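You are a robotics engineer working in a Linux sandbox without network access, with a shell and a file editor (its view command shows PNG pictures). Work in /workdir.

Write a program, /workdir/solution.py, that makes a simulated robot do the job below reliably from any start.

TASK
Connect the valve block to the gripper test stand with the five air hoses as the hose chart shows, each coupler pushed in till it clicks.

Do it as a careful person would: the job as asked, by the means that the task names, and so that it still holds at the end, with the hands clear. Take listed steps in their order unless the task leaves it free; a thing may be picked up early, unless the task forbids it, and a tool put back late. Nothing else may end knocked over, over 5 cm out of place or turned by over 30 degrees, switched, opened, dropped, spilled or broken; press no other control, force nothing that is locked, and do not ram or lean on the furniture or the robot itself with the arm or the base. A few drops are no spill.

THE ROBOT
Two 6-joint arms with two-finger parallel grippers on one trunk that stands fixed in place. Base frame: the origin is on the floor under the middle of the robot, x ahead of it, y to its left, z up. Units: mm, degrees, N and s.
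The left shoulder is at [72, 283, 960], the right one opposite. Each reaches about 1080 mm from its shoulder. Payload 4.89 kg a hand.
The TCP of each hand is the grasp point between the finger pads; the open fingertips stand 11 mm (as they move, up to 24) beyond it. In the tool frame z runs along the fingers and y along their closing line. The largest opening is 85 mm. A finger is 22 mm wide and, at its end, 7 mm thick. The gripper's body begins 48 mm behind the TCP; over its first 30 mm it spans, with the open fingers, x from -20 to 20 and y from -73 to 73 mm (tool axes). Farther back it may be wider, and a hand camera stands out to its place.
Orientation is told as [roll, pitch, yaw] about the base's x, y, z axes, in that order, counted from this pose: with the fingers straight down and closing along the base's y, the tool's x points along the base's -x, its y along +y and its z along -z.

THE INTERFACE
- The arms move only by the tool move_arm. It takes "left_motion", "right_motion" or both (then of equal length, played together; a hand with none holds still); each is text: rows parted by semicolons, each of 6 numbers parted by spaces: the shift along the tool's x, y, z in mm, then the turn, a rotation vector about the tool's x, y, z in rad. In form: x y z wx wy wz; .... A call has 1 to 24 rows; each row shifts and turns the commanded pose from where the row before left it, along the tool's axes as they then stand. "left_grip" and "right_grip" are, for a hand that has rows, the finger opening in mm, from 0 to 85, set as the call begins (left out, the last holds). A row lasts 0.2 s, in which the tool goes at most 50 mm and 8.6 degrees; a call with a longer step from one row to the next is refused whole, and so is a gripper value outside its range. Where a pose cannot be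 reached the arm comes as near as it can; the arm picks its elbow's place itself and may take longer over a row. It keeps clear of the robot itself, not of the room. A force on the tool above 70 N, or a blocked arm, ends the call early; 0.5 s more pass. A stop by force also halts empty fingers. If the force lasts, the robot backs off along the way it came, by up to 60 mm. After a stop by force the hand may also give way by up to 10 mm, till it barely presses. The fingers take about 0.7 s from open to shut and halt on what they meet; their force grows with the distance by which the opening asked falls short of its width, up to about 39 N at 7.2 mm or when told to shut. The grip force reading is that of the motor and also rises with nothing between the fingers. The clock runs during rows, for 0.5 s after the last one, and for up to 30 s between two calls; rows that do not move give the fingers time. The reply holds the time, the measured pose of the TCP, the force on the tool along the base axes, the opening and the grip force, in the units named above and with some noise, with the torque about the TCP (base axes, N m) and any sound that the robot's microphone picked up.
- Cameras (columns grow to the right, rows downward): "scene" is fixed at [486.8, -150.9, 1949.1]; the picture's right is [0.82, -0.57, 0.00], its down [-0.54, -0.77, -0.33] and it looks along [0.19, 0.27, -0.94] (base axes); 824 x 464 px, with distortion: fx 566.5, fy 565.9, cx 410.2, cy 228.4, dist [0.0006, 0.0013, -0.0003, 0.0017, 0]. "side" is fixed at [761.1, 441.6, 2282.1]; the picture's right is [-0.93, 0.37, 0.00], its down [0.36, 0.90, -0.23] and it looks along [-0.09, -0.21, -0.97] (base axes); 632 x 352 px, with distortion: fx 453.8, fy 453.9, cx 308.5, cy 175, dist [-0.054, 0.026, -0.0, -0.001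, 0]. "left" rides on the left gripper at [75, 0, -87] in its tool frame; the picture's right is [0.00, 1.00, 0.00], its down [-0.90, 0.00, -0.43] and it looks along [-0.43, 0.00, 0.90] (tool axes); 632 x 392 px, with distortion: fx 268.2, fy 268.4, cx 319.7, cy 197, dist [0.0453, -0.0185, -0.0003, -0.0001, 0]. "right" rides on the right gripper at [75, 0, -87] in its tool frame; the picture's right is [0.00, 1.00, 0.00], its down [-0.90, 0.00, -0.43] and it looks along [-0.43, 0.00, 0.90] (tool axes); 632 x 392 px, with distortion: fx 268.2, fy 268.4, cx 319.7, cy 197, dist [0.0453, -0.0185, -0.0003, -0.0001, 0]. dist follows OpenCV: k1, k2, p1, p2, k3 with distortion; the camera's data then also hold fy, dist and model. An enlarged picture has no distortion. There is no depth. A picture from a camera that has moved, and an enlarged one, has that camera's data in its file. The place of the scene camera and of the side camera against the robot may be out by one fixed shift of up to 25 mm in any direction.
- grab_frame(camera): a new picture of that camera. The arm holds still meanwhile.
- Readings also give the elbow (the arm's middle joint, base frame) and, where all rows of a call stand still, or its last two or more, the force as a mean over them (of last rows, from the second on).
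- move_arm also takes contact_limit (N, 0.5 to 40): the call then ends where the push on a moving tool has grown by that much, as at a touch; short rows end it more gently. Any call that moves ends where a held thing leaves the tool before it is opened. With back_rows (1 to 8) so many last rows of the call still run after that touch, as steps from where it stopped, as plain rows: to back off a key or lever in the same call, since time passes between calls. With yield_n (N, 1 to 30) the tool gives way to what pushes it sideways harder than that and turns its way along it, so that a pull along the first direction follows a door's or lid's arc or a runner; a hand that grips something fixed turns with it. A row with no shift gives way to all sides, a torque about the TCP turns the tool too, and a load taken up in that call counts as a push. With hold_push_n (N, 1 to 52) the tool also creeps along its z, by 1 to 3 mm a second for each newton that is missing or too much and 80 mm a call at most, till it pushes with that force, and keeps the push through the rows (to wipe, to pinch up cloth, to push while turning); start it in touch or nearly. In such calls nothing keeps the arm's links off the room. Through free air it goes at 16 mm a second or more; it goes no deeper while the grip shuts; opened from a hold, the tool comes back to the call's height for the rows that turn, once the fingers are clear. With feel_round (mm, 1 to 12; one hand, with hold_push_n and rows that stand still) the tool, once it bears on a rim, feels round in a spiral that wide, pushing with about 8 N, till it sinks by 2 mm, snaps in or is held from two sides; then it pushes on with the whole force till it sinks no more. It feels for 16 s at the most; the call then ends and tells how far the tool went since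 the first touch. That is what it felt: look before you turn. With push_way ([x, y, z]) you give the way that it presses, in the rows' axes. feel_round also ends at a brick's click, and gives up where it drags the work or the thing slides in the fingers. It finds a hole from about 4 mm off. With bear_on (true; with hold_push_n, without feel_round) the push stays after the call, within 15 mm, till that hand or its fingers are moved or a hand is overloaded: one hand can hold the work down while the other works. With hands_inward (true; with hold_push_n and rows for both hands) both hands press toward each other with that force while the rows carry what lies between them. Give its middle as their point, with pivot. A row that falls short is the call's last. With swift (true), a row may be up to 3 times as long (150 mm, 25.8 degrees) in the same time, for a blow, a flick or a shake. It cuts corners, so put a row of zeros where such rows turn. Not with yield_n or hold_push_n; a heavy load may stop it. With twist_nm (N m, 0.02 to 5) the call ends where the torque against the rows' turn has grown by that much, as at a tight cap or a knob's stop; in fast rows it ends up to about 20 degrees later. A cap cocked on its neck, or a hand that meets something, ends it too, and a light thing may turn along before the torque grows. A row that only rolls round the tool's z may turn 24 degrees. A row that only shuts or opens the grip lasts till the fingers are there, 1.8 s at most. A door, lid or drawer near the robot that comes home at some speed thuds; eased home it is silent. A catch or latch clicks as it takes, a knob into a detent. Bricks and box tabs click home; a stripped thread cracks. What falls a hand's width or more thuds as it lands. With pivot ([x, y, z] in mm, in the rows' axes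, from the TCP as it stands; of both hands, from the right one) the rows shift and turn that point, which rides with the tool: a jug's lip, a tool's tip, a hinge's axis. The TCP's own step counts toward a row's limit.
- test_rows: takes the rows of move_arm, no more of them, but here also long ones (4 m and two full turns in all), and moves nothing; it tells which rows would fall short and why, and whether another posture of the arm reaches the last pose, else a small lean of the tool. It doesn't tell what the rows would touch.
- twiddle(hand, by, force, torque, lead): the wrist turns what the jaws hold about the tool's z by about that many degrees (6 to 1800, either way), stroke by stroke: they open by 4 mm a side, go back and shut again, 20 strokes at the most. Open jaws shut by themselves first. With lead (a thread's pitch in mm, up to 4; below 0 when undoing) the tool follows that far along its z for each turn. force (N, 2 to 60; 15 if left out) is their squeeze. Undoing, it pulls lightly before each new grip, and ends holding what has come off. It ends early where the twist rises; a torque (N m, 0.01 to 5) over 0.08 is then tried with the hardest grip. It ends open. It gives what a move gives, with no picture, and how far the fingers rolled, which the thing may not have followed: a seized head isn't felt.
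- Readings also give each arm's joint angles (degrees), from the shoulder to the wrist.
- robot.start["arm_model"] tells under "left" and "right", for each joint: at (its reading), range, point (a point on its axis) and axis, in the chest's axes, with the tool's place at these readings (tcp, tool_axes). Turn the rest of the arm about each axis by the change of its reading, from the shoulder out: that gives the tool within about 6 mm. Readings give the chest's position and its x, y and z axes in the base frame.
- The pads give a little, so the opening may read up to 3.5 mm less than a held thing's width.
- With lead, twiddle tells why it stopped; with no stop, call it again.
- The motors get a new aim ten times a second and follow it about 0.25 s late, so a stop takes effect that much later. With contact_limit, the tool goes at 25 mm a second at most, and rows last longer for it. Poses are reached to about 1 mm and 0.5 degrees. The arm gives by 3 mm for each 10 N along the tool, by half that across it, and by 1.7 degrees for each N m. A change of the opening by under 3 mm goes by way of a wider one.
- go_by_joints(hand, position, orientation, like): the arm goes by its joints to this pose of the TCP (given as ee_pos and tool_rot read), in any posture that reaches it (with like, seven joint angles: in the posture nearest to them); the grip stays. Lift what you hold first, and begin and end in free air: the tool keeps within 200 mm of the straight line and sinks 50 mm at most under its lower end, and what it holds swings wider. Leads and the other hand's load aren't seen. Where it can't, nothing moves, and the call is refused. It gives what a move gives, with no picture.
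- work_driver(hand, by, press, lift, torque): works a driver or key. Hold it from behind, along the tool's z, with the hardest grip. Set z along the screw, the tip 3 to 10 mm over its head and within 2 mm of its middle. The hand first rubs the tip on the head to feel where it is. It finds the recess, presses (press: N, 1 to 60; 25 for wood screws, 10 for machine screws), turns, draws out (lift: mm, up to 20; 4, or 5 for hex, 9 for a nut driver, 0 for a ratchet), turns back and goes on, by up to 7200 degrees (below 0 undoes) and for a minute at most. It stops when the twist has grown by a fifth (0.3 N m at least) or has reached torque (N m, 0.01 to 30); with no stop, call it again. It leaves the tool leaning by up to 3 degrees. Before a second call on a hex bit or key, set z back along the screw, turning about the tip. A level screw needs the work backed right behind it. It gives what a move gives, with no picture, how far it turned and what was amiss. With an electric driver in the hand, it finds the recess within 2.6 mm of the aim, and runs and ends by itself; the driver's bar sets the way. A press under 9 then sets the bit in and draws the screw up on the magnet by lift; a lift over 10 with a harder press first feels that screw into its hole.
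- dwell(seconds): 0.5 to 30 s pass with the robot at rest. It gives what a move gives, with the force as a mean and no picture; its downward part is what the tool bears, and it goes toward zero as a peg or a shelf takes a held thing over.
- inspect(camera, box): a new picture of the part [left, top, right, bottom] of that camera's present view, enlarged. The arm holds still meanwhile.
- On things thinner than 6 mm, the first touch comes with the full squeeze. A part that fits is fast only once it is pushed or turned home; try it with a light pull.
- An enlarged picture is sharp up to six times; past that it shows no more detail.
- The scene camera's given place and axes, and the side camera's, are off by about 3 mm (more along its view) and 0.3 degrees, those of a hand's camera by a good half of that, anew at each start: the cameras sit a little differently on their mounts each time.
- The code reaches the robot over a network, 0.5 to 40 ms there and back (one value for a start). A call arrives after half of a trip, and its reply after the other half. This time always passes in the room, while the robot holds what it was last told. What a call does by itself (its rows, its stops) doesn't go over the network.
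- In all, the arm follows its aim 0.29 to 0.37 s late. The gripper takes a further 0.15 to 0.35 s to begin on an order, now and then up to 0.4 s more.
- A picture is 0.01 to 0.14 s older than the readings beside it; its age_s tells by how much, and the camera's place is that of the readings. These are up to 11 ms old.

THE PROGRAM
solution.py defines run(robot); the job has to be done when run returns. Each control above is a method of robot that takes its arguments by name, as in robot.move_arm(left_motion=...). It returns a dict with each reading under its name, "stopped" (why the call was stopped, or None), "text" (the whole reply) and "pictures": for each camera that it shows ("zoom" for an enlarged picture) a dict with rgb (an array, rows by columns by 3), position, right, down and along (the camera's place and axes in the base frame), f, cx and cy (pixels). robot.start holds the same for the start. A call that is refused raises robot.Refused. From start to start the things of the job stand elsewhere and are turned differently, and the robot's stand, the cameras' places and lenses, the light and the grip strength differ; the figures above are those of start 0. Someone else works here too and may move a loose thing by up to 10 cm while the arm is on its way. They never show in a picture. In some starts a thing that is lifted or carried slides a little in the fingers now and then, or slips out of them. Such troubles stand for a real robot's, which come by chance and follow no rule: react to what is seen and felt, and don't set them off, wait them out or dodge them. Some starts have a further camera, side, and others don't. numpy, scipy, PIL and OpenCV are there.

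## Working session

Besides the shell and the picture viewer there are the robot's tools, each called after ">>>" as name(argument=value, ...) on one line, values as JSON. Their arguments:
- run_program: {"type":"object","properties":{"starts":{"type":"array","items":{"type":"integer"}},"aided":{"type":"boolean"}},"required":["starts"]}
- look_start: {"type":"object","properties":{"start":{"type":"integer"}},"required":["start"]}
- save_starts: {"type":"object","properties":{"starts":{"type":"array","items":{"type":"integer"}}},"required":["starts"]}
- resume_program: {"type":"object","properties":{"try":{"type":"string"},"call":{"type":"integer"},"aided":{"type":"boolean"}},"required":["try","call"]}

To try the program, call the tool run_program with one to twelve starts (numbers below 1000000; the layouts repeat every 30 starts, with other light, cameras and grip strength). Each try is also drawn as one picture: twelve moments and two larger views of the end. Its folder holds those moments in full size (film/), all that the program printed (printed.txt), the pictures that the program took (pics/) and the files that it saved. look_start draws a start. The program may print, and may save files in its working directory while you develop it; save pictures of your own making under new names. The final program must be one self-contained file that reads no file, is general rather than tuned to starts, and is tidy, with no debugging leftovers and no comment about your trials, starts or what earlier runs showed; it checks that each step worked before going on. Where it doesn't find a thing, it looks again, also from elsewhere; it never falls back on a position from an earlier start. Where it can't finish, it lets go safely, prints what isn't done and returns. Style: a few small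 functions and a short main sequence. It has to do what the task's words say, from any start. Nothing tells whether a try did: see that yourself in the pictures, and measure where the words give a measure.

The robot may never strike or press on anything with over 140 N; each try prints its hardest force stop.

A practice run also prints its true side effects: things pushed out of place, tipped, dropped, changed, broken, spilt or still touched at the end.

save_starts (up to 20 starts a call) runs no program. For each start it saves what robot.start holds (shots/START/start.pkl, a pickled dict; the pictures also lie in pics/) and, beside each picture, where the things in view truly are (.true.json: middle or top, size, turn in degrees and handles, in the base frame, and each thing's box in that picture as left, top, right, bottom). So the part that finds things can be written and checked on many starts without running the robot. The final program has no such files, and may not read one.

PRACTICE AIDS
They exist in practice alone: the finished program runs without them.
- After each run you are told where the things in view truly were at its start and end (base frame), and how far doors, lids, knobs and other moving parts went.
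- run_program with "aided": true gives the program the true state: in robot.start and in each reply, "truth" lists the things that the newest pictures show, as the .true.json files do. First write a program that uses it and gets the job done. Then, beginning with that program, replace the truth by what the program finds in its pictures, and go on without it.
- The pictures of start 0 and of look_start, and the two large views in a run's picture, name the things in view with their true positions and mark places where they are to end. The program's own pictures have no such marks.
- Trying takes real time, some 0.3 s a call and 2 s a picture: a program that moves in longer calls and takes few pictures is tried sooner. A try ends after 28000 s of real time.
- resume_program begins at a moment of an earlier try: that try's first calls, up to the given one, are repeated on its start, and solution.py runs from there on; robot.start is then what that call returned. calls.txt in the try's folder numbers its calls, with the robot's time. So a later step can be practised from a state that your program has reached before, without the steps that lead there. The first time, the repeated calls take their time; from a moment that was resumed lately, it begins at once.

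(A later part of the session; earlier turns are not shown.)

```bash
cd /workdir; cat src/50_plan.py
```

```text
# ---------------------------------------------------------------- planning

OPENING, HOSE_OPENING, GRIP_BEHIND, FINGER_THICKNESS = 20.0, 14.0, 2.0, 7.0
HOVER, CARRY, SIGHTING, FINGER_WAY = 120.0, 64.0, 55.0, 18.0
# How the hand may stand to what it grips, the handiest first: pitch, roll, skew, and how far the fingertips
# stay over the table.  Raised fingertips take a coupler without the hoses that lie next to it.
FLIPS = (0, 180, -180)
PLUG_STANCES = [(pitch, roll, 0, 0) for roll in (0, 5, -5) for pitch in (6, 14)]
UPRIGHT_STANCES = list(itertools.product((0, 10, -10, 20, 30), [0], FLIPS, [0]))
SHIFT_STANCES = (UPRIGHT_STANCES + list(itertools.product((0, 14, -14), (9, -9), FLIPS, [0]))
                 + list(itertools.product((0, 7, -7), [0], FLIPS, [3.6])))
HOSE_STANCES = UPRIGHT_STANCES + [(pitch, 0, flip + skew, 0) for pitch in (20, 30, 40)
                                  for skew in (25, -25, 45, -45) for flip in FLIPS]


@dataclass(eq=False)
class End:
    """An end of a hose: the block that it is meant for, its coupler's pose, and places along the hose."""
    colour: str
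    block: int
    middle: np.ndarray
    yaw: float
    hose: np.ndarray = None
    in_sight: bool = True

    @property
    def key(self):
        return self.colour, self.block

    @property
    def side(self):
        """The sign of y on the side of its partner that this end belongs on."""
        return 1 if self.block == VALVE else -1

    @property
    def tail(self):
        return self.middle + RELIEF_END * heading(self.yaw)

    def box(self):
        return Box(self.middle, self.yaw, (RELIEF_END, -7, -AXIS_HEIGHT), (COLLAR_FRONT, 7, AXIS_HEIGHT))


@dataclass
class Grasp:
    """A grip on an end at place, which lies so far behind the coupler's middle and heads along yaw."""
    arm: Arm
    end: End
    place: np.ndarray
    yaw: float
    behind: float
    pitch: float = 0.0
    roll: float = 0.0
    skew: float = 0.0
    raised: float = 0.0

    @property
    def on_hose(self):
        return self.behind > BODY_HALF

    @property
    def slant(self):
        return abs(np.sin(np.radians(self.skew)))

    @property
    def opening(self):
        return HOSE_OPENING + 25 * self.slant if self.on_hose else OPENING

    @property
    def room_needed(self):
        return 2.0 if self.raised else self.opening / 2 + FINGER_THICKNESS + PAD_HALF * self.slant

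    def room(self, table):
        middle = self.place if self.on_hose else self.place + self.behind * heading(self.yaw)
        return table.finger_room(self.end.colour, middle, self.yaw, self.on_hose)

    def pose(self):
        """The hand's pose for this grip; a hose is gripped with the fingertips' lowest corners."""
        upward = tool(0, self.pitch, self.roll)[2]
        height, corner = (HOSE_RADIUS, (PAD_HALF - 2) * np.sign(self.pitch)) if self.on_hose else (AXIS_HEIGHT, 0)
        lowest = np.abs(upward) @ (PAD_HALF, self.opening / 2 + FINGER_THICKNESS, FINGERTIP)
        offset = (corner, 0, (height - self.raised - lowest - upward[0] * corner) / upward[2])
        return pose_at(self.place + (height - AXIS_HEIGHT) * UP, offset, self.yaw + self.skew, self.pitch, self.roll)

    def at(self, middle, yaw):
        """The same grip with the coupler lying elsewhere."""
        return replace(self, place=middle - self.behind * heading(yaw), yaw=yaw)

    def tip(self, pose):
        """Where the pin's tip is in tool axes, if the fingers shut at pose."""
        tip = (self.place + (PIN_TIP + self.behind) * heading(self.yaw) - pose[:3]) @ tool(*pose[3:])
        return tip * (1, 0, 1)

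    def holds(self):
        """Whether the fingers are as far apart as what they grip is thick."""
        return 1 < self.arm.width < 5.5 if self.on_hose else 10.5 < self.arm.width < 15.5

    def is_like(self, other):
        return self.raised == other.raised and np.linalg.norm(self.place - other.place) < 15


@dataclass
class Move:
    """A grasp, the same grip where it is to be let go (with none, it goes into its port), and how high it travels."""
    grasp: Grasp
    release: Grasp = None
    height: float = CARRY


def wound(yaw, block):
    """A coupler's heading, counted so that turning it back to zero puts no loop into its hose."""
    return wrap(yaw - 60) + 60 if block == VALVE else wrap(yaw + 60) - 60


def hose_curve(a, b):
    """A guess at the places along a hose between the ends a and b."""
    t, handles = np.linspace(0, 1, 45)[:, None], np.arange(20.0, 330, 15)[:, None, None]
    curves = ((1 - t) ** 3 * a.tail + 3 * t * (1 - t) ** 2 * (a.tail - handles * heading(a.yaw))
              + t ** 3 * b.tail + 3 * t ** 2 * (1 - t) * (b.tail - handles * heading(b.yaw)))
    lengths = np.linalg.norm(np.diff(curves, axis=1), axis=2).sum(1)
    return curves[np.abs(lengths - HOSE_LENGTH).argmin()]


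def apart(a, b):
    """The distance between places as seen from above."""
    return np.linalg.norm((a - b)[..., :2], axis=-1)


def gap_to(curve, places):
    return apart(places[..., None, :], curve).min(-1, initial=1000)


def drag(moved, other):
    """How far a loose end is pulled along when the other end of its hose is put at moved."""
    bend = np.abs(wrap(moved.yaw - bearing(moved.tail - other.tail)))
    return np.maximum(apart(moved.tail, other.tail) + 0.75 * bend - 400, 0)


def first(things):
    return next(filter(None, things), None)


class Planner:
    """Knows what is plugged in and what lies where, and chooses the next move."""

    def __init__(self, arms, blocks, bench, ports):
        self.arms, self.blocks, self.bench, self.ports = arms, blocks, bench, ports
        self.plugged, self.ends, self.table, self.order = set(), [], None, ()
        self.shifted, self.pulled, self.failed = collections.Counter(), collections.Counter(), []
        self.crowding = False  # whether the fingers may push other hoses aside, as a last resort

    def seat(self, colour, block):
        """That end as it sits in its port."""
        port, yaw = self.blocks[block].port(self.ports[colour, block]), self.blocks[block].yaw
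        return End(colour, block, port - COLLAR_FRONT * heading(yaw), yaw)

    def arc(self, colour):
        """Where that hose will lie once it is connected."""
        return hose_curve(self.seat(colour, VALVE), self.seat(colour, STAND))

    def ends_of(self, colour):
        return [end for end in self.ends if end.colour == colour]

    def partner(self, end):
        return first(other for other in self.ends_of(end.colour) if other.block != end.block) or self.seat(
            end.colour, 1 - end.block)

    def covered_by(self, curve, colour):
        """The loose couplers of other hoses that a hose along curve would lie on or next to."""
        return [end for end in self.ends if end.colour != colour and gap_to(curve, end.middle) < 30]

    def fixtures(self):
        return [box for block in self.blocks for box in block.boxes()]

    def obstacles(self, arm, *ignored):
        """What this arm has to keep clear of, but for some loose ends."""
        idle = [Box(other.home[:3], 0, (-150, -100, -30), (60, 100, 400)) for other in self.arms if other is not arm]
        ends = [self.seat(*key) for key in self.plugged] + [e for e in self.ends if e.in_sight and e not in ignored]
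        return self.bench.boxes + self.fixtures() + idle + [end.box() for end in ends]

    # What the arms can do

    def least_gap(self, grasp):
        """The least gap round the arm on its way down to the grasp."""
        poses = np.array([shifted(grasp.pose(), height * UP) for height in (0, 30, 60, 90, HOVER)])
        return grasp.arm.clearance(poses, self.obstacles(grasp.arm, grasp.end)).min()

    def within_reach(self, end, middles, yaws):
        """For each of these ways that the coupler might lie, whether an arm could get at it."""
        poses = np.c_[middles + (FINGERTIP - AXIS_HEIGHT) * UP, yaws, np.tile(PLUG_STANCES[0][:2], (len(yaws), 1))]
        gaps = [[arm.clearance(shifted(poses, height * UP), self.obstacles(arm, end)) for height in (0, HOVER)]
                for arm in self.arms]
        return np.min(gaps, axis=1).max(0) > 5

    def grasps_at(self, end, site, stances):
        """The grips at a site (place, yaw, behind) that the fingers and an arm have room for."""
        room = np.inf if self.crowding else Grasp(self.arms[0], end, *site).room(self.table)
        for stance, arm in itertools.product(stances, self.arms):
            grasp = Grasp(arm, end, *site, *stance)
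            if (self.bench.margin(grasp.place) > 15 and room > grasp.room_needed + 1.5
                    and not any(map(grasp.is_like, self.failed)) and self.least_gap(grasp) > 3):
                yield grasp

    def coupler_grasps(self, end, stances):
        if end.in_sight:
            yield from self.grasps_at(end, (end.middle - GRIP_BEHIND * heading(end.yaw), end.yaw, GRIP_BEHIND), stances)

    def hose_grasps(self, end):
        hose = end.hose
        for i in range(4, min(len(hose) - 3, 50), 2):
            site = hose[i], end.yaw + wrap(bearing(hose[i - 2] - hose[i + 2]) - end.yaw), 5.0 * i - RELIEF_END
            yield from itertools.islice(self.grasps_at(end, site, HOSE_STANCES), 3)

    def lift(self, grasp):
        """The poses that take a gripped coupler up and away from the blocks."""
        pose = shifted(grasp.pose(), CARRY * UP)
        clear = min(block.middle[0] for block in self.blocks) - SIGHTING - PIN_TIP
        return [grasp.pose(), pose, np.r_[min(pose[0], clear), pose[1:]]]

    def approach(self, grasp, tip):
        """The poses in front of the port, far and near, with the pin's tip at that place in the hand."""
        seat, boxes = self.seat(*grasp.end.key), self.obstacles(grasp.arm, grasp.end)
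        inward = heading(seat.yaw)
        port = seat.middle + COLLAR_FRONT * inward
        places = (port - SIGHTING * inward + (CARRY + AXIS_HEIGHT - PORT_HEIGHT) * UP, port - 5 * inward)
        ways = ([pose_at(place, tip, seat.yaw, grasp.pitch, roll) for place in places] for roll in (0, 7, -7, 14, -14))
        return first(way for way in ways if grasp.arm.least_gap([*way, shifted(way[-1], 12 * inward)], boxes) > 0)

    def delivery(self, move):
        """The poses from the grasp to the release."""
        up = [shifted(move.grasp.pose(), move.height * UP)] if move.grasp.on_hose else self.lift(move.grasp)
        return [*up, shifted(move.release.pose(), move.height * UP), move.release.pose()]

    def can_deliver(self, move):
        arm, way = move.grasp.arm, [*self.delivery(move), shifted(move.release.pose(), HOVER * UP)]
        return arm.least_gap(way, self.obstacles(arm, *(self.ends if move.grasp.on_hose else [move.grasp.end]))) > 1

    # The three kinds of move

    def plug_move(self, end):
        """A move that takes the end straight into its port, or None."""
        for grasp in [] if self.crowding else self.coupler_grasps(end, PLUG_STANCES):
            poses = self.approach(grasp, grasp.tip(grasp.pose()))
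            if poses and grasp.arm.least_gap([*self.lift(grasp), poses[0]], self.obstacles(grasp.arm, end)) > 1:
                return Move(grasp)
        return None

    def spots(self, end, earlier):
        """Free places to lay the end down at, the best first: out of the way of the earlier hoses if possible."""
        other, seat = self.partner(end), self.seat(*end.key)
        avoid = np.reshape([self.arc(colour) for colour in earlier], (-1, 3))
        places = np.tile(self.table.places[::15, ::15].reshape(-1, 3), (2, 1))
        room = np.tile(self.table.room(end.colour)[::15, ::15].ravel(), 2)
        span, away = apart(places, other.middle), wound(bearing(places - other.middle), end.block)
        share = np.maximum(np.minimum(span / 370, 1), np.repeat((0.0, 1.0), len(places) // 2))
        spot = replace(end, middle=places, yaw=share * np.clip(away, -110, 110))
        cost = (0.3 * apart(places, seat.middle) + 0.15 * apart(places, end.middle) + 0.3 * np.abs(spot.yaw)
                + 6 * np.maximum(50 - room, 0) + 8 * np.maximum(50 - gap_to(avoid, places), 0) + 3 * drag(spot, other))
        free = ((room > 22) & (self.bench.margin(places) > 50) & (places[:, 0] < seat.middle[0] - 55) & (span > 60)
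                & (apart(places, end.middle) > 28) & (end.side * (places - other.middle)[:, 1] > 25))
        if other.key in self.plugged:
            free &= span < 350
        else:
            other_seat = self.seat(*other.key)
            cost += 3 * np.maximum(end.side * (other_seat.middle - places)[:, 1] + 40, 0) + 2 * drag(other_seat, spot)
        free[free] = self.within_reach(end, places[free], spot.yaw[free])
        rated = []
        for i in np.flatnonzero(free)[np.argsort(cost[free])][:80]:
            moved = replace(end, middle=places[i], yaw=spot.yaw[i])
            curve = hose_curve(moved, other)
            overhang = max(-self.bench.margin(curve).min(), 0)
            crossed = sum(gap_to(e.hose, curve).min() < 7 for e in self.ends if e.colour in earlier)
            rated.append((cost[i] + 150 * len(self.covered_by(curve, end.colour)) + 40 * crossed + 2 * overhang, moved))
        return [moved for _, moved in sorted(rated, key=lambda pair: pair[0])]

    def shift_move(self, end, *keep_clear):
        """A move that lays the coupler down in the open, clear of the hoses that go in before it, or None."""
        grasps = list(itertools.islice(self.coupler_grasps(end, SHIFT_STANCES), 6))
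        spots = self.spots(end, self.order[:self.order.index(end.colour)] + keep_clear) if grasps else []
        moves = (Move(grasp, grasp.at(spot.middle, spot.yaw)) for spot in spots for grasp in grasps)
        return first(filter(self.can_deliver, moves))

    def pulls(self, end):
        """Ways to draw the end toward the robot by its hose: the cost, the move, and the coupler's pose after it.

        The fingers stay just over the table where nothing is in their way, and else go over the other hoses.
        """
        other, room = self.partner(end), self.table.room(end.colour)
        for grasp, way, length in itertools.product(self.hose_grasps(end), range(100, 261, 20), range(45, 260, 25)):
            place = grasp.place + length * heading(way)
            yaw = grasp.yaw + wrap(bearing(end.middle - place) - grasp.yaw)
            middle, drawn = place + grasp.behind * heading(yaw), apart(place, end.middle) - grasp.behind
            slack = HOSE_LENGTH + BODY_HALF - grasp.behind - apart(place, other.tail)
            if drawn < 30 or self.bench.margin(place) < 20 or (slack < 50 and other.key in self.plugged):
                continue
            *passed, landing = self.table.at(room, np.array([[*np.linspace(grasp.place, place, 20)[2:], middle]]))[0]
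            if passed[-1] > FINGER_WAY:
                low, pushed = min(passed) > FINGER_WAY, apart(grasp.place, other.tail) - apart(place, other.tail)
                cost = (0.3 * grasp.behind + 0.2 * (length + abs(yaw - grasp.yaw)) + abs(grasp.pitch) - 50 * low
                        + max(pushed, 0) - 0.5 * min(slack, 0) - 4 * min(landing, 34))
                release = replace(grasp, place=place, yaw=grasp.yaw + np.clip(yaw - grasp.yaw, -40, 40))
                yield cost, Move(grasp, release, 8 if low else 50), middle, yaw

    def pull_move(self, end):
        """A move that draws a coupler which cannot be gripped into the open by its hose, or None."""
        options = list(self.pulls(end))
        if not options:
            return None
        costs, moves, middles, yaws = zip(*options)
        costs = costs - 120 * self.within_reach(end, np.array(middles), yaws)
        return first(filter(self.can_deliver, (moves[i] for i in np.argsort(costs))))

    # Choosing

    def make_way(self, end, *keep_clear):
        """Shifts the end, or pulls it if shifting is not possible or has been done several times."""
        kinds = [lambda: self.shift_move(end, *keep_clear), lambda: self.pull_move(end)]
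        return first(kind() for kind in kinds[::-1 if self.shifted[end.key] > self.pulled[end.key] + 2 else 1])

    def strain(self, end):
        """How far plugging this end in first would drag its partner along; crossing the partner counts for more."""
        seat, other = self.seat(*end.key), self.partner(end)
        return drag(seat, other) + 1000 * (end.side * (other.middle - seat.middle)[1] > 20)

    def steps(self, colour):
        """The moves that would bring this hose on, the most pressing first; None for one that is not possible.

        Couplers that the hose would cover are laid aside, and both its ends are got ready before one is plugged in.
        """
        for end in self.covered_by(self.arc(colour), colour):
            if self.shifted[end.key] + self.pulled[end.key] < 2:
                yield self.make_way(end, colour)
        end, *others = sorted(self.ends_of(colour), key=self.strain)
        plug = self.plug_move(end)
        if plug is None:
            yield self.make_way(end)
        elif others and self.strain(end) > 45 and self.shifted[end.key] < 2:
            yield self.shift_move(end)
        for other in others:
            if self.shifted[other.key] + self.pulled[other.key] < 4 and not self.plug_move(other):
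                yield self.make_way(other)
        yield plug

    def hindrance(self, colour, later):
        """How awkward it is to connect a hose before a later one."""
        ends, later_ends, layer = self.ends_of(colour), self.ends_of(later), self.table.layers[later]
        gaps = gap_to(self.arc(colour), np.array([end.middle for end in later_ends]))
        near = np.arange(-16.0, 17)
        beset = sum(self.table.patch(layer, end.middle, end.yaw, near, near).sum() > 20 for end in ends)
        underneath = self.table.at(layer, ends[0].hose[None]).max() > 0.5
        way = sum(apart(end.middle, self.seat(*end.key).middle) for end in ends)
        return (np.clip((42 - gaps) / 20, 0, 1).sum() + 0.6 * beset + 0.4 * underneath + 0.002 * way
                + 20 * (len(later_ends) == 1))

    def choose(self):
        """The next move, taking the hoses one at a time in the order in which they hinder each other least."""
        colours = [colour for colour in COLOURS if self.ends_of(colour)]
        costs = {pair: self.hindrance(*pair) for pair in itertools.permutations(colours, 2)}
        self.order = min(itertools.permutations(colours),
                         key=lambda order: sum(costs[pair] for pair in itertools.combinations(order, 2)))
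        return first(move for colour in self.order for move in self.steps(colour))
```

```bash
cd /workdir; cat src/60_work.py src/80_main.py
```

```text
# ---------------------------------------------------------------- looking round

MIDDLE_OF_PICTURE, HALVES_OF_PICTURE = (140, 90, 500, 313), [(0, 0, 330, 290), (302, 0, 632, 290)]
SIGHTS = [(0, 6), (-35, 20), (35, 20), (0, 40)]
LOOKOUTS = [(-155, -15, 325), (-120, 110, 330), (-150, -110, 310)]


def between(blocks):
    return (blocks[VALVE].middle + blocks[STAND].middle) / 2


def locate_blocks(arm):
    """Looks ahead, from several places if need be, till both blocks are found."""
    for x, y, z, pitch in [(600, 130, 1120, 45), (520, 130, 1150, 45), (620, 20, 1120, 50), (620, 240, 1120, 50)]:
        arm.go(np.array([x, y, z, 0, pitch, 0.0]), grip=85, rest=2)
        view = arm.look()
        blocks = find_blocks(view)
        if blocks:
            return [fit_block(block, sight_rings(view, block)) for block in blocks]
    raise Trouble("the valve block and the stand were not found")


def look_at_ports(arm, block):
    """Close views of a block's ports from four sides."""
    views = []
    for yaw, pitch in SIGHTS:
        arm.go(pose_at(block.middle - 8 * UP, CAMERA + 230 * CAMERA_WAY, block.yaw + yaw, pitch), grip=85, rest=2)
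        views.append(arm.look(MIDDLE_OF_PICTURE))
    return views


def calibrate(arm, blocks):
    """Learns the mounting error of the hand's camera; gives the blocks as measured, and their views."""
    views = [look_at_ports(arm, block) for block in blocks]
    sightings = [[seen for view in some for seen in sight_rings(view, block)] for some, block in zip(views, blocks)]
    if min(map(len, sightings)) < 10:
        raise Trouble(f"the {arm.name} hand does not see the ports")
    arm.mount, blocks = fit_mount(blocks, sightings)
    return blocks, [[view.remounted(arm.mount) for view in some] for some in views]


def look_at_chart(arm, blocks):
    """Reads the chart behind the blocks, from several places if need be."""
    for offset in [(-180, 0, 235), (-180, 70, 250), (-180, -70, 250), (-240, 0, 260)]:
        arm.go(pose_at(between(blocks) + offset, pitch=60), rest=2)
        with contextlib.suppress(Trouble):
            return read_chart(arm.look((140, 60, 500, 283)), chart_plane(blocks))
    raise Trouble("the hose chart could not be read")


def set_up(robot):
    """Measures the blocks and the bench, and reads from the chart which end goes into which port."""
    left, right = arms = Arm(robot, "left"), Arm(robot, "right")
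    right.go(right.home)
    blocks, views = calibrate(left, locate_blocks(left))
    labels = [list(read_labels(views[block], blocks[block], LABELS[block])) for block in (VALVE, STAND)]
    ports = {(colour, block): labels[block].index(texts[block])
             for colour, texts in look_at_chart(left, blocks).items() for block in (VALVE, STAND)}
    left.go(pose_at(between(blocks) + (-165, -15, 300), pitch=-5), grip=4, rest=2)
    bench = find_bench(left.look(), *blocks)
    left.go(left.home)
    calibrate(right, blocks[STAND:])
    log('SETUP', blocks, left.mount, right.mount, ports, bench.height, bench.front, bench.left, bench.right)  #DBG
    return Planner(arms, blocks, bench, ports)


def travel(plan, arm, goal, **options):
    """Takes a hand to goal by a free way, after sending the other one home."""
    for other in plan.arms:
        if other is not arm and np.abs(other.aim - other.home).max() > 10:
            other.travel(other.home, plan.obstacles(other))
    arm.travel(goal, plan.obstacles(arm), **options)


def look_from(plan, pose, opening, *parts):
    """Enlarged parts of the view from pose, or from as near to it as a hand gets."""
    goals = {arm: arm.nearest(pose, plan.obstacles(arm)) for arm in plan.arms}
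    arm = max(goals, key=lambda arm: (arm.least_gap([goals[arm]], plan.obstacles(arm)) > 0,
                                      goals[arm][0] + 15 * arm.side))
    travel(plan, arm, goals[arm], grip=opening, rest=2)
    return [arm.look(part) for part in parts]


def map_table(plan, views, low, high):
    for view, box in itertools.product(views, plan.fixtures() + [plan.seat(*key).box() for key in plan.plugged]):
        view.hide(box.corners())
    return Map(views, plan.bench, low, high)


def survey(plan, first):
    """Maps the table and notes the loose ends, from the first lookout and from more while one is not in sight."""
    bench, views = plan.bench, []
    for offset in np.roll(LOOKOUTS, -first, axis=0):
        with contextlib.suppress(Trouble):
            views = look_from(plan, pose_at(between(plan.blocks) + offset, pitch=-5), 4, *HALVES_OF_PICTURE) + views
            plan.table = map_table(plan, views, (bench.front, bench.right), (bench.back, bench.left))
            plan.ends = [end for colour in COLOURS for end in loose_ends(plan, colour, views[0])]
            if sum(end.in_sight for end in plan.ends) + len(plan.plugged) == len(plan.ports):
                return
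    if not views:
        raise Trouble("no hand gets to a place from which to see the table")


def loose_ends(plan, colour, view):
    """The hose's ends that are not plugged in.  One that is out of sight is found by following the hose."""
    table, blocks = plan.table, [block for block in (VALVE, STAND) if (colour, block) not in plan.plugged]
    found = [(place, yaw, table.trace(colour, place + RELIEF_END * heading(yaw), yaw + 180), True)
             for place, yaw in (table.couplers(colour)[:len(blocks)] if blocks else [])]
    if len(found) == len(blocks) - 1:
        if found:
            hose = found[0][2]
        else:
            seat = plan.seat(colour, 1 - blocks[0])
            ray = seat.tail - view.position
            hose = table.trace(colour, view.position + ray * (table.origin[2] - view.position[2]) / ray[2], seat.yaw + 180)
        if len(hose) > 12:
            found.append((hose[-1], bearing(hose[-1] - hose[-5]), hose[::-1], False))
    if len(found) < len(blocks):
        return []
    found.sort(key=lambda end: -end[0][1])
    return [End(colour, block, place, wound(yaw, block), hose, in_sight)
            for block, (place, yaw, hose, in_sight) in zip(blocks, found)]


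def is_seated(plan, seat, view):
    """Whether the view shows that coupler's rear end, as far as it stands out against the table, in its place."""
    ports = Map([view], plan.bench, seat.middle - 60, seat.middle + 60, PORT_HEIGHT)
    hidden = PORT_HEIGHT * (seat.middle[0] + COLLAR_FRONT - view.position[0]) / (view.position[2] - plan.bench.height)
    likeness, middle, _ = ports.fit_coupler(seat.colour, seat.middle, [seat.yaw], 6, int(COLLAR_FRONT - hidden) - 3)
    log('   seated', seat.key, round(likeness, 2), middle - seat.middle, int(COLLAR_FRONT - hidden) - 3)  #DBG
    return likeness > 0.55 and np.linalg.norm(middle - seat.middle) < 4.5


def check_ports(plan):
    """Looks down on the couplers that clicked, and strikes off those that no longer sit in their ports."""
    for index, block in enumerate(plan.blocks):
        view, = look_from(plan, pose_at(block.middle + (-85, 0, 200), CAMERA), 85, MIDDLE_OF_PICTURE)
        view.hide(block.boxes()[0].corners())
        plan.plugged -= {key for key in plan.plugged if key[1] == index and not is_seated(plan, plan.seat(*key), view)}


# ---------------------------------------------------------------- handling

MOST_MOVES, LIGHT_GRIP = 60, 9.5


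def look_closer(plan, grasp):
    """The grasp as corrected by a picture from right above it."""
    table = map_table(plan, [grasp.arm.look()], grasp.place - 90, grasp.place + 90)
    if grasp.on_hose:
        fit, place, yaw = table.fit_hose(grasp.end.colour, grasp.place, grasp.yaw)
        found = [(place, yaw)] if fit > 0.3 else []
    else:
        found = [(middle - grasp.behind * heading(yaw), yaw) for middle, yaw in table.couplers(grasp.end.colour)]
    for place, yaw in found:
        closer = replace(grasp, place=place, yaw=grasp.yaw + wrap(yaw - grasp.yaw))
        if np.linalg.norm(place - grasp.place) < 30: log('   closer', place, round(yaw), 'was', grasp.place, round(grasp.yaw), 'room', round(closer.room(table) - grasp.room_needed, 1), 'was', round(grasp.room(plan.table) - grasp.room_needed, 1), 'gap', round(plan.least_gap(closer), 1))  #DBG
        if (apart(place, grasp.place) < 20 and abs(closer.yaw - grasp.yaw) < 30 and plan.least_gap(closer) > 0
                and (plan.crowding or closer.room(table) >= closer.room_needed)):
            return closer
    raise Trouble("it does not lie as expected")


def pick_up(plan, grasp):
    """Lowers the fingers round the end till they touch down, and grips it; gives the grasp as it was made."""
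    arm = grasp.arm
    travel(plan, arm, shifted(grasp.pose(), HOVER * UP), grip=grasp.opening, rest=2)
    grasp = look_closer(plan, grasp)
    pose = grasp.pose()
    arm.go(shifted(pose, HOVER * UP), shifted(pose, 18 * UP), pace=25)
    arm.bring((0, 0, 0), pose[:3] + 15 * UP, 1.0)
    arm.move(shifted(arm.aim, -(18 + grasp.raised) * UP), pace=1.8, contact_limit=3)
    log('   down', arm.pose - pose)  #DBG
    if arm.pose[2] > pose[2] + 2.5:
        raise Trouble("the fingers met something")
    if grasp.raised and arm.pose[2] < pose[2] - grasp.raised / 2:
        arm.bring((0, 0, 0), np.r_[pose[:2], arm.pose[2] + grasp.raised - 0.7], 0.6)
        log('   raised', arm.pose - pose)  #DBG
    arm.grip(LIGHT_GRIP if grasp.raised else 0)
    if not grasp.holds():
        raise Trouble(f"the fingers shut to {arm.width} mm")
    return grasp


def lay_down(grasp, *way):
    """Follows the way as far as no hose holds the hand back, and lowers what is held till it touches down."""
    arm = grasp.arm
    arm.move(*way[:-1], shifted(way[-1], 8 * UP), pace=5, contact_limit=6)
    if arm.width > 1:
        arm.move(np.r_[arm.aim[:2], way[-1][2] + 1, arm.aim[3:]], pace=2.5, contact_limit=4)
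    if not grasp.holds():
        raise Trouble("it slipped out of the fingers")


def let_go(plan, arm):
    """Opens the fingers a little and rises clear of everything, giving way to a hose that clings to them."""
    if arm.width < OPENING - 2:
        arm.grip(OPENING if arm.width > 6 else HOSE_OPENING)
    boxes, lowest = plan.obstacles(arm, *plan.ends), plan.bench.height + FINGERTIP
    away = -8 * AHEAD * (arm.pose[2] > lowest + 30)
    for _ in range(5):
        rise = (lowest + HOVER - arm.pose[2]) * UP
        way = shifted(arm.aim, away + 0.4 * rise), arm.nearest(shifted(arm.aim, away + rise), boxes)
        if rise[2] < 20 or not arm.move(*way, pace=5, contact_limit=4):
            return
        log('   clings', arm.force)  #DBG
        slack, away = shifted(arm.aim, 20 * heading(bearing(arm.force))), np.zeros(3)
        if arm.force @ arm.force > 4 and arm.least_gap([arm.aim, slack], boxes) > 1:
            arm.move(slack, pace=5, contact_limit=6)


def push_home(grasp, tip, port, inward):
    """Pushes the pin into the port, feeling round for it if it meets the rim; tells whether it clicked.

    A coupler whose hose held its tail off the table sits nose down in the fingers, so one that sticks is levelled.
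    """
    arm = grasp.arm

    def depth():
        return (arm.place_of(tip) - port) @ inward

    arm.heard.discard("snap")
    arm.bring(tip, port - 4 * inward, 0.6)
    log('   before', arm.place_of(tip) - port)  #DBG
    arm.move(shifted(arm.aim, 20 * inward), pace=1.2, contact_limit=14, rest=2)
    log('   pushed', arm.place_of(tip) - port, arm.heard)  #DBG
    if "snap" not in arm.heard and depth() < 4 and grasp.holds():
        way = inward @ tool(*arm.pose[3:])
        arm.play(np.zeros((2, 6)), hold_push_n=20, feel_round=5, push_way=way.round(4).tolist())
        arm.aim = arm.pose
        log('   felt', arm.place_of(tip) - port, arm.heard)  #DBG
    for nose_up in (4, 6, 7):
        if "snap" not in arm.heard and depth() > 3 and grasp.holds():
            levelled = pose_at(arm.place_of(tip), tip, *(arm.aim[3:] + (0, nose_up, 0)))
            arm.move(levelled, shifted(levelled, (20 - depth()) * inward), pace=1.2, contact_limit=24, rest=2)
            log('   pushed on', arm.place_of(tip) - port, arm.heard)  #DBG
    return "snap" in arm.heard


def plug_in(plan, grasp):
    """Takes the gripped coupler into its port; if it does not click, lays it back where it was."""
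    arm, seat, lift = grasp.arm, plan.seat(*grasp.end.key), plan.lift(grasp)
    tip, inward = grasp.tip(arm.pose), heading(seat.yaw)
    poses = plan.approach(grasp, tip)
    if poses and not arm.move(*lift[1:], poses[0], pace=22, rest=2) and grasp.holds():
        arm.look((255, 195, 385, 300))  #DBG
        arm.go(shifted(poses[1], -4 * inward), pace=20)
        if push_home(grasp, tip, seat.middle + COLLAR_FRONT * inward, inward):
            plan.plugged.add(seat.key)
            return
        arm.move(shifted(arm.aim, -18 * inward), poses[0], pace=10)
        arm.look((255, 195, 385, 300))  #DBG
    if poses and grasp.holds():
        lay_down(grasp, *lift[::-1])
    raise Trouble("the coupler did not get into its port")


def carry_out(plan, move):
    """Makes a move and tells whether it worked; the hand ends open and clear whatever comes of it."""
    try:
        grasp = pick_up(plan, move.grasp)
        if move.release is None:
            plug_in(plan, grasp)
        else:
            (plan.pulled if grasp.on_hose else plan.shifted)[grasp.end.key] += 1
            lay_down(grasp, *plan.delivery(replace(move, grasp=grasp)))
        return True
    except Trouble:
        log('TROUBLE', __import__('sys').exc_info()[1])  #DBG
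        return False
    finally:
        let_go(plan, move.grasp.arm)


def all_seated(plan):
    """Whether the job is done; the ports are looked at when it seems so, or when something was heard to pop."""
    if len(plan.plugged) == len(plan.ports) or any("pop" in arm.heard for arm in plan.arms):
        for arm in plan.arms:
            arm.heard.clear()
        check_ports(plan)
    return len(plan.plugged) == len(plan.ports)


def connect(plan):
    """Looks and makes one move at a time, till all ten couplers are seen to sit in their ports.

    A grip that failed is not tried again as long as there are others.  When none is left from any lookout,
    all are tried once more, and then also those that have to push other hoses aside.
    """
    idle = 0
    for _ in range(MOST_MOVES):
        survey(plan, idle)
        plan.crowding = idle >= len(LOOKOUTS)
        log('ENDS', *[f'{e.colour}{e.block}:{e.middle[0]:.0f},{e.middle[1]:.0f},{e.yaw:.0f}' + '?' * (not e.in_sight) for e in plan.ends])  #DBG
        move = plan.choose()
        if move: g, r = move.grasp, move.release; log('MOVE', _, g.end.key, g.arm.name, g.place, round(g.yaw), 'behind', g.behind, g.pitch, g.roll, g.skew, 'raised', g.raised, 'to', r and (r.place, round(r.yaw), move.height), *plan.order, 'crowding' * plan.crowding)  #DBG
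        else: log('IDLE')  #DBG
        if move is None:
            idle += 1
            plan.failed.clear()
        elif carry_out(plan, move):
            idle = 0
            plan.failed.clear()
        else:
            plan.failed.append(move.grasp)
        if all_seated(plan):
            return
        if idle == 2 * len(LOOKOUTS):
            raise Trouble("no way was found to get at the remaining ends")
    raise Trouble("too many moves went wrong")


def run(robot):
    robot = Spy(robot)  #DBG
    try:
        plan = set_up(robot)
    except Trouble as trouble:
        print(f"No hose is connected: {trouble}.")
        return
    try:
        connect(plan)
        print("All five hoses are connected as the chart shows.")
    except Trouble as trouble:
        undone = [f"{colour} at the {BLOCK_NAMES[block]}" for colour, block in plan.ports.keys() - plan.plugged]
        print(f"Stopped, as {trouble}.  Not plugged in: {', '.join(sorted(undone)) or 'none that is known'}.")
    with contextlib.suppress(Trouble):
        travel(plan, plan.arms[0], plan.arms[0].home)
    log('DONE', len(plan.plugged))  #DBG
```

```bash
cd /workdir; cat dev/log.py dev/t_sim.py dev/all_sim.sh dev/sm.py
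```

```text
# ---- development logging (not part of the final program)
import pickle, os
np.set_printoptions(precision=1, suppress=True, linewidth=200)
LOG = open('log.txt', 'a')
def log(*a):
    print(*a, file=LOG, flush=True)
class Spy:
    def __init__(s, robot): s.r, s.start, s.Refused, s.n, s.k, s.last = robot, robot.start, robot.Refused, 0, 0, robot.start
    def __getattr__(s, name):
        def call(**kw):
            r = getattr(s.r, name)(**kw); s.k += 1
            if 'left_ee_pos' in r: s.last = r
            if 'truth' in r: s.truth = r['truth']
            if name in ('grab_frame', 'inspect'):
                s.n += 1; p = list(r['pictures'].values())[0]; side = kw['camera']
                d = {k: v for k, v in p.items() if k != 'rgb'}
                d.update(side=side, ee=s.last[side + '_ee_pos'], rot=s.last[side + '_tool_rot'], width=s.last[side + '_gripper_width'], truth=r.get('truth'), box=kw.get('box'),
                         png=cv2.imencode('.png', p['rgb'][..., ::-1])[1].tobytes())
                pickle.dump(d, open(f'p{s.n:03d}.pk', 'wb')); log(f'  [{s.k}] picture {s.n} {side} {kw.get("box")}')
            elif name == 'move_arm':
                side = 'left' if 'left_motion' in kw else 'right'
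                extra = [l[:110] for l in r['text'].split('\n') if not l.startswith(('left_', 'right_', 'chest', 't:', 'left joints', 'right joints'))]
                log(f'  [{s.k}] t={r["t"]:.0f} {side[0]} rows={kw[side + "_motion"].count(";") + 1}', {k: v for k, v in kw.items() if 'motion' not in k} or '', r[side + '_ee_pos'], r[side + '_tool_rot'],
                    'f', r.get(side + '_mean force', r[side + '_ft_force']), 'w', r[side + '_gripper_width'], r[side + '_gripper_force'], *extra)
            return r
        return call
# kinematic stand-in: real planner, routing and moves on a drawn table
import sys,time; sys.path.insert(0,'dev')
from t_reach import *
import sol
rng=np.random.default_rng(0); sol.log=lambda *a:None
START=pickle.load(open('shots/0/start.pkl','rb'))
class Robot:
    Refused=KeyError; start=START
    def __init__(s): s.p={n:np.array(START[n+'_ee_pos'],float) for n in('left','right')}; s.R={n:tool() for n in s.p}; s.w=dict(left=85,right=85); s.shut=14
    def move_arm(s,**k):
        n='left' if 'left_motion' in k else 'right'; rows=np.array([r.split() for r in k[n+'_motion'].split(';')],float); assert len(rows)<=24
        text=''
        for r in rows:
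            assert np.linalg.norm(r[:3])<=50 and np.degrees(np.linalg.norm(r[3:]))<=8.6
            s.p[n]=s.p[n]+s.R[n]@r[:3]; s.R[n]=s.R[n]@Rotation.from_rotvec(r[3:]).as_matrix()
        s.p[n]=s.p[n]+rng.normal(0,.4,3)
        if n+'_grip' in k: s.w[n]=k[n+'_grip'] if k[n+'_grip'] not in (0,9.5) else s.shut
        if k.get('contact_limit')==14: text='heard: snap'; s.p[n]-=(6,0,0)
        o=dict(stopped=None,text=text)
        for n in s.p: o.update({n+'_ee_pos':s.p[n],n+'_tool_rot':Rotation.from_matrix(s.R[n]*[-1,1,-1]).as_euler('xyz',degrees=True)+rng.normal(0,.2,3),n+'_gripper_width':s.w[n],n+'_ft_force':[0,0,0]})
        return o
def drawn(plan,W):
    b=plan.bench; m=Map([],b,(b.front,b.right),(b.back,b.left)); m.seen=b.margin(m.places)>6
    for x in plan.fixtures(): m.seen&=x.distance(m.places)>2
    px=lambda p:np.round((p-m.origin)[...,1::-1]).astype(np.int32); ends=[]
    for c in COLOURS:
        e=[plan.seat(c,k) if (c,k) in plan.plugged else End(c,k,*W[c,k]) for k in(0,1)]; cv=hose_curve(*e); im=np.zeros(m.seen.shape,np.float32)
        d=np.r_[0,np.cumsum(np.linalg.norm(np.diff(cv,axis=0),axis=1))]; cv=np.stack([np.interp(np.arange(0,d[-1],5),d,cv[:,i]) for i in range(3)],1); cv[:,2]=m.origin[2]
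        cv2.polylines(im,[px(cv)],False,1,3)
        for x,h in zip(e,(cv,cv[::-1])):
            cv2.fillConvexPoly(im,px(grid(x.middle,heading(x.yaw),np.array([-12,16.]),heading(x.yaw+90),np.array([-6,6.])).reshape(4,3)[[0,1,3,2]]),1)
            if x.key not in plan.plugged: x.hose=h; x.yaw=wound(x.yaw,x.block); x.in_sight=bool(m.at(m.seen.astype(np.float32),x.middle[None,None])[0,0]>.5); ends.append(x)
        m.layers[c]=im
    plan.table,plan.ends=m,ends
def one(s):
    T=truth.couplers(s); face=FACES[s]; plan=world(*face); R=Robot(); plan.arms=[Arm(R,'left'),Arm(R,'right')]
    for a in plan.arms: a.look=lambda *x:None; a.go(a.home)
    for i,(c,j) in enumerate(zip(("red","blue","yellow","green","black"),(1,0,3,4,2))): plan.ports[c,0],plan.ports[c,1]=i,j
    W={}
    for c in COLOURS:
        for k,t in enumerate(sorted([t for t in T if t[0]==c],key=lambda t:-t[1][1])): W[c,k]=(np.r_[t[1][:2],plan.bench.height+6],t[2])
    if len(W)<10: return f'{s} incomplete'
    seq=['']; last=[None]
    def survey(plan,first): look_from(plan,pose_at(between(plan.blocks)+LOOKOUTS[first%3],pitch=-5),4); drawn(plan,W); seq[0]+='_'*(first>0)
    def check(plan):
        for b in plan.blocks: look_from(plan,pose_at(b.middle+(-85,0,200),CAMERA),85)
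    def carry(plan,mv):
        g,r=mv.grasp,mv.release; R.shut=3 if g.on_hose else 14; sol.log=lambda *a: a[0]=='TROUBLE' and seq.__setitem__(0,seq[0]+f'[{a[1]}]'); ok=CO(plan,mv)
        seq[0]+=f' {g.end.colour[:1].upper() if g.end.colour!="black" else "K"}'*(g.end.colour!=last[0]); last[0]=g.end.colour
        seq[0]+=str(g.end.block)+('P' if r is None else 'h' if g.on_hose else 'r' if g.raised else 's')+"'"*(g.arm.name=='right')+'*'*plan.crowding
        if not ok: return False
        if r and g.on_hose:
            y=bearing(g.end.middle-r.place); W[g.end.key]=(r.place+g.behind*heading(y),y)
        elif r: W[g.end.key]=(r.place+g.behind*heading(r.yaw),r.yaw)
        me=End(*g.end.key,*W[g.end.key]) if r else plan.seat(*g.end.key); o=plan.partner(g.end)
        if o.key not in plan.plugged and drag(me,o)>0:
            u=unit((me.tail-o.tail)*(1,1,0)); W[o.key]=(o.middle+u*drag(me,o),o.yaw+.5*wrap(bearing(-u)-o.yaw))
        return True
    sol.survey,sol.check_ports,sol.carry_out,sol.look_closer=survey,check,carry,lambda p,g:g
    try: connect(plan); travel(plan,plan.arms[0],plan.arms[0].home); end='ok'
    except Trouble as t: end=f'STOP {t} '+' '.join(f'{e.colour}{e.block}:{e.middle[0]-plan.blocks[0].middle[0]:.0f},{e.middle[1]:.0f},{e.yaw:.0f}' for e in plan.ends)
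    return f'{s} {face} {seq[0]} {end}'
CO=sol.carry_out
def face_of(s):
    d=pickle.load(open('dev/faces.pk','rb')); return d[s]
if __name__=='__main__':
    FACES=pickle.load(open('dev/faces.pk','rb'))
    for s in map(int,sys.argv[1:]): t=time.time(); print(one(s),round(time.time()-t),flush=True)
cd /workdir; (python dev/t_sim.py $(seq 0 2 29) > /tmp/a.txt 2>&1 & python dev/t_sim.py $(seq 1 2 29) > /tmp/b.txt 2>&1; wait); sort -n /tmp/a.txt /tmp/b.txt | cut -c1-330
# short summary of runs: sm.py 017
import sys,glob,re
for d in sorted(glob.glob(f'runs/{sys.argv[1]}_start*'),key=lambda d:int(d.split('start')[1])):
    L=open(d+'/log.txt').read().split('\n')
    moves=[l for l in L if l.startswith('MOVE')]
    last=[None]
    def kind(l):
        c,b=re.search(r"'(\w+)', (\d)",l).groups(); c='K' if c=='black' else c[0].upper(); pre=' '+c if c!=last[0] else ''; last[0]=c
        return pre+b+('P' if 'to None' in l else 'r' if 'raised 3' in l else 's' if 'behind 2.0' in l else 'h')+"'"*(') right' in l)+'*'*('crowding' in l)
    seq=''
    for l in L:
        if l.startswith('MOVE'): seq+=kind(l)
        elif l.startswith('TROUBLE'): seq+='!'
        elif l.startswith('IDLE'): seq+='_'
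        elif l.startswith('   clings'): seq+='c'
        elif l.startswith('   felt'): seq+='f'
        elif l.startswith('   pushed on'): seq+='o'
        elif 'left the tool' in l: seq+='(slip)'
        elif 'heard' in l and 'pop' in l.partition('heard')[2]: seq+='(pop)'
        elif 'heard' in l and 'thud' in l.partition('heard')[2]: seq+='(thud)'
    import collections; tr=dict(collections.Counter(l[8:] for l in L if l.startswith('TROUBLE')))
    seated=[float(re.search(r'\) (-?[\d.]+)',l).group(1)) for l in L if l.startswith('   seated')]
    print(d[5:],seq,'|',tr,'| seated',len(seated),min(seated,default=0),open(d+'/printed.txt').read()[-300:].strip().replace('All five hoses are connected as the chart shows.','OK'))
```

```bash
cd /workdir; cat dev/replay.py dev/rechoose.py dev/pk.py; ls runs | tail -30; python3 dev/sm.py 021; nproc
```

```text
# rebuilds the planner's state at each survey of a run
import sys,re,glob; sys.path.insert(0,'dev')
from t_seat import *
sol.log=lambda *a:None
def states(run):
    """yields (index, plan, move line, following lines); plan.table is rebuilt lazily by plan.load()"""
    plan=setup(run); L=open(f'runs/{run}/log.txt').read().split('\n'); pics=[]; k=0; key=None
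    for i,l in enumerate(L):
        m=re.match(r'  \[\d+\] picture (\d+) \w+ \[(0|302), 0,',l)
        if m: pics.append(int(m[1]))
        if l.startswith('MOVE'): key=eval(re.search(r"\(.*?\)",l)[0])
        if 'heard' in l and 'snap' in l.partition('heard')[2] and l.startswith('  ['): plan.plugged.add(key)
        if l.startswith('   seated'):
            m=re.search(r"(\(.*?\)) (-?[\d.]+)",l)
            if float(m[2])<.55: plan.plugged.discard(eval(m[1]))
        if l.startswith('ENDS'):
            def load(pics=pics):
                views=[]
                for a,b in zip(pics[::2],pics[1::2]): views=[look(plan,run,a),look(plan,run,b)]+views
                b=plan.bench; plan.table=map_table(plan,views,(b.front,b.right),(b.back,b.left)); plan.views=views
                plan.ends=[e for c in COLOURS for e in loose_ends(plan,c,views[0])]
            plan.load=load; plan.pics=pics; j=next((j for j in range(i+1,len(L)) if L[j].startswith('ENDS')),len(L))
            yield k,plan,L[i+1],L[i+2:j]; k+=1; pics=[]
def nums(s): return [float(x) for x in re.findall(r'-?\d+\.?\d*',s)]
def draw(plan,marks=(),scale=1.0):
    """top view: far side up, left is left"""
    t=plan.table; im=np.clip(t.shades*215,0,255).astype(np.uint8); im[~t.seen]=(120,120,130)
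    im=cv2.resize(np.ascontiguousarray(im[::-1,::-1]),None,fx=scale,fy=scale); H,W=t.seen.shape
    px=lambda p:(int((W-1-(p[1]-t.origin[1]))*scale),int((H-1-(p[0]-t.origin[0]))*scale))
    for a,b,c in marks:
        if b is None: cv2.circle(im,px(a),int(14*scale),c,1,cv2.LINE_AA)
        else: cv2.arrowedLine(im,px(a),px(b),c,1,cv2.LINE_AA,tipLength=8/max(8,np.linalg.norm((np.array(a)-b)[:2])))
    return im
def logged(plan,line):
    if not line.startswith('MOVE'): return []
    key=eval(re.search(r"\(.*?\)",line)[0]); arr=[np.array(nums(a)) for a in re.findall(r'\[(.*?)\]',line)]
    e=next((e for e in plan.ends if e.key==key),None)
    return ([(e.middle,None,(255,0,255))] if e else [])+[(arr[0],arr[1] if len(arr)>1 else plan.seat(*key).middle,(255,0,255))]
if __name__=='__main__':
    # replay.py cols width run:k,k | run:h (first pull of each series)
    ims,names=[],[]
    for spec in sys.argv[3:]:
        run,ks=spec.split(':'); prev=None
        for k,plan,line,rest in states(run):
            pull=line.startswith('MOVE') and 'behind 2.0' not in line; key=line.startswith('MOVE') and re.search(r"\(.*?\)",line)[0]
            if (ks=='h' and pull and prev!=key) or str(k) in ks.split(','):
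                plan.load(); ims.append(draw(plan,logged(plan,line))); names.append(f'{run[-2:]}:{k}')
            prev=pull and key
            if k>70: break
    pk.sheet(ims,int(sys.argv[1]),int(sys.argv[2]),names); print(names)
# rechoose.py cols width run:k,k  -- the present planner's choice (cyan) against the logged one (magenta)
import sys; sys.path.insert(0,'dev')
from replay import *
ims,names=[],[]
for spec in sys.argv[3:]:
    run,ks=spec.split(':'); ks=[int(k) for k in ks.split(',')]
    for k,plan,line,rest in states(run):
        if k in ks:
            plan.load(); t=time.time(); plan.crowding=False; m=plan.choose()
            if not m: plan.crowding=True; m=plan.choose()
            marks=logged(plan,line); txt='none'
            if m:
                g,r=m.grasp,m.release; c=(0,170,190); to=r.place if r else plan.seat(*g.end.key).middle
                marks+=[(g.end.middle,None,c),(g.place,to,c)]+([(to,to+30*heading(r.yaw),(0,0,0))] if r else [])
                txt=f"{g.end.key} {g.arm.name} {'P' if not r else 'h' if g.on_hose else 'r' if g.raised else 's'} p{g.pitch} sk{g.skew} h{m.height:.0f} {'CROWD'*plan.crowding}"
            ims.append(draw(plan,marks)); names.append(f'{run[-2:]}:{k} {txt}'); print(names[-1],plan.order,round(time.time()-t,1))
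        if k>=max(ks): break
pk.sheet(ims,int(sys.argv[1]),int(sys.argv[2]),names)
import pickle,cv2,numpy as np,sys,glob
def load(run,n=None):
    d=pickle.load(open(run if n is None else f'/workdir/runs/{run}/p{n:03d}.pk','rb')); d['rgb']=cv2.imdecode(np.frombuffer(d['png'],np.uint8),1)[...,::-1].copy(); return d
def sheet(ims,cols,w=None,names=None,out='/workdir/v/x.png'):
    o=[]
    w=w or ims[0].shape[1]; h=max(int(i.shape[0]*w/i.shape[1]) for i in ims)
    for k,im in enumerate(ims):
        im=np.clip(im,0,255).astype(np.uint8); im=cv2.resize(im,(w,int(im.shape[0]*w/im.shape[1])),interpolation=cv2.INTER_AREA)
        t=np.zeros((h,w,3),np.uint8); t[:im.shape[0]]=im[...,::-1]
        if names: cv2.putText(t,str(names[k]),(4,14),0,.5,(255,0,255))
        o.append(t)
    while len(o)%cols: o.append(o[0]*0)
    cv2.imwrite(out,np.vstack([np.hstack(o[i:i+cols]) for i in range(0,len(o),cols)]))
if __name__=='__main__':
    # pk.py cols width run:n,n,n ...
    ims,names=[],[]
    for a in sys.argv[3:]:
        run,ns=a.split(':')
        for n in ns.split(','): ims.append(load(run,int(n))['rgb']); names.append(run[-8:]+':'+n)
    sheet(ims,int(sys.argv[1]),int(sys.argv[2]),names)
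019_start50
019_start52
019_start54
019_start55
019_start57
019_start60
020_start68
020_start69
020_start70
020_start74
020_start75
020_start76
020_start80
020_start82
020_start85
020_start86
020_start89
020_start90
021_start120
021_start128
021_start129
021_start130
021_start134
021_start135
021_start140
021_start142
021_start144
021_start145
021_start146
021_start149
021_start120  B0s1s' K0P1P R1s0P1P B1P0P Y0h0s'1h1P0r0Po G1h1s0P1P | {} | seated 10 0.76 OK
021_start128  B0r K0P1P R0P1P B1r1r0P1P Y0s1P'0P G1h1s0P1P | {} | seated 10 0.72 OK
021_start129  B1s0s K0P B1r K1P R0P1P B1r'1Po0P Y0s1s0P1P G1s0P1P | {} | seated 10 0.73 OK
021_start130  B0s K0P1Poccccc R0P1P Y0s1Po B1r1P0P G1h1s0Po1P___ Y0h*!0h'*!0h*!0h*!0h*!0h*!0h'*0h__0h'__0P!0r!_0s*c0r0r0P | {'the fingers met something': 6, 'it does not lie as expected': 2} | seated 10 0.82 OK
021_start134  R1s B1s K0P1r(slip)!1P B0s R0P1h'1P B1P0P Y0s1P0r!0h0P G1h1s0P1P | {'it slipped out of the fingers': 1, 'the fingers met something': 1} | seated 10 0.72 OK
021_start135  K0P1P Y0h0s'1h1P0P R0r0r0P1P!1r! B0h R1P!1r! B0s R1P!1r! B0P R1P!1r! B1h1h!1h!1h!1h! R1r! G1s R1h1r1r1r1r1h!1r1h!1r1P G1h B1h1h1h1h1h!1h1h1h1h1h1h1h1h1h1h1h1h1h1h1h(pop) G0P(thud) | {'the fingers met something': 6, 'it does not lie as expected': 10} | seated 7 0.2 Stopped, as too many moves went wrong.  Not plugged in: blue at the test stand, blue at the valve block, green at the test stand.
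021_start140  B1s K0P1r(slip)!1h1r!1h1P B0s R0P1P B0r1P0h! Y0s1h1P0P B0h0r0Pfoccccc G1h1h1s0P1P | {'it slipped out of the fingers': 2, 'the fingers met something': 1} | seated 10 0.78 OK
021_start142  B1s'!1r'(slip)!1h K1r'0P1P R0P1P B0r(slip)!0h0r1P0Po Y0s1s1P'0Pc G1s1r!0P1r'!_1r'!1h1r'!1h!_1h!_1r'!1h!_1s'*!1r'*1r'1r'1h!1r'1h!1r'1h!1r'1h!1r'1h!1h!1r'1h!1r'1r'1h!1r'1r'1h!1r'1h!1r'1h!1r'1h! | {'the fingers met something': 2, 'it slipped out of the fingers': 2, 'it does not lie as expected': 20} | seated 0 0 Stopped, as too many moves went wrong.  Not plugged in: green at the test stand.
021_start144  B0s K0P1P R0P1P B0r1r!1h'0P1P Y0s1P0Po G1h1s0P1P | {'the fingers met something': 1} | seated 10 0.79 OK
021_start145  B0s1s K0P1P R0P1Po B1P0P Y0h0s1h1P0P G1s0P1h1rc1h(pop)1r!0r0P1h'1P | {'it does not lie as expected': 1} | seated 19 0.26 OK
021_start146  R1s K0h1r(slip)!0Poc1r1P R0s B0P1P Y0s1s0P1P R0P1P G1s0P1P | {'it slipped out of the fingers': 1} | seated 10 0.73 OK
021_start149  K1h0P1r1P R0s B1s0s0Poc1h1P R0P1P Y0s1P0P G1s0P1P | {} | seated 10 0.77 OK
2
```

```bash
cd /workdir; python3 dev/replay.py 4 490 021_start135:0,9,15,17 021_start142:0,15,16,19 021_start130:0,12,14,17
```

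```text
['35:0', '35:9', '35:15', '35:17', '42:0', '42:15', '42:16', '42:19', '30:0', '30:12', '30:14', '30:17']
```

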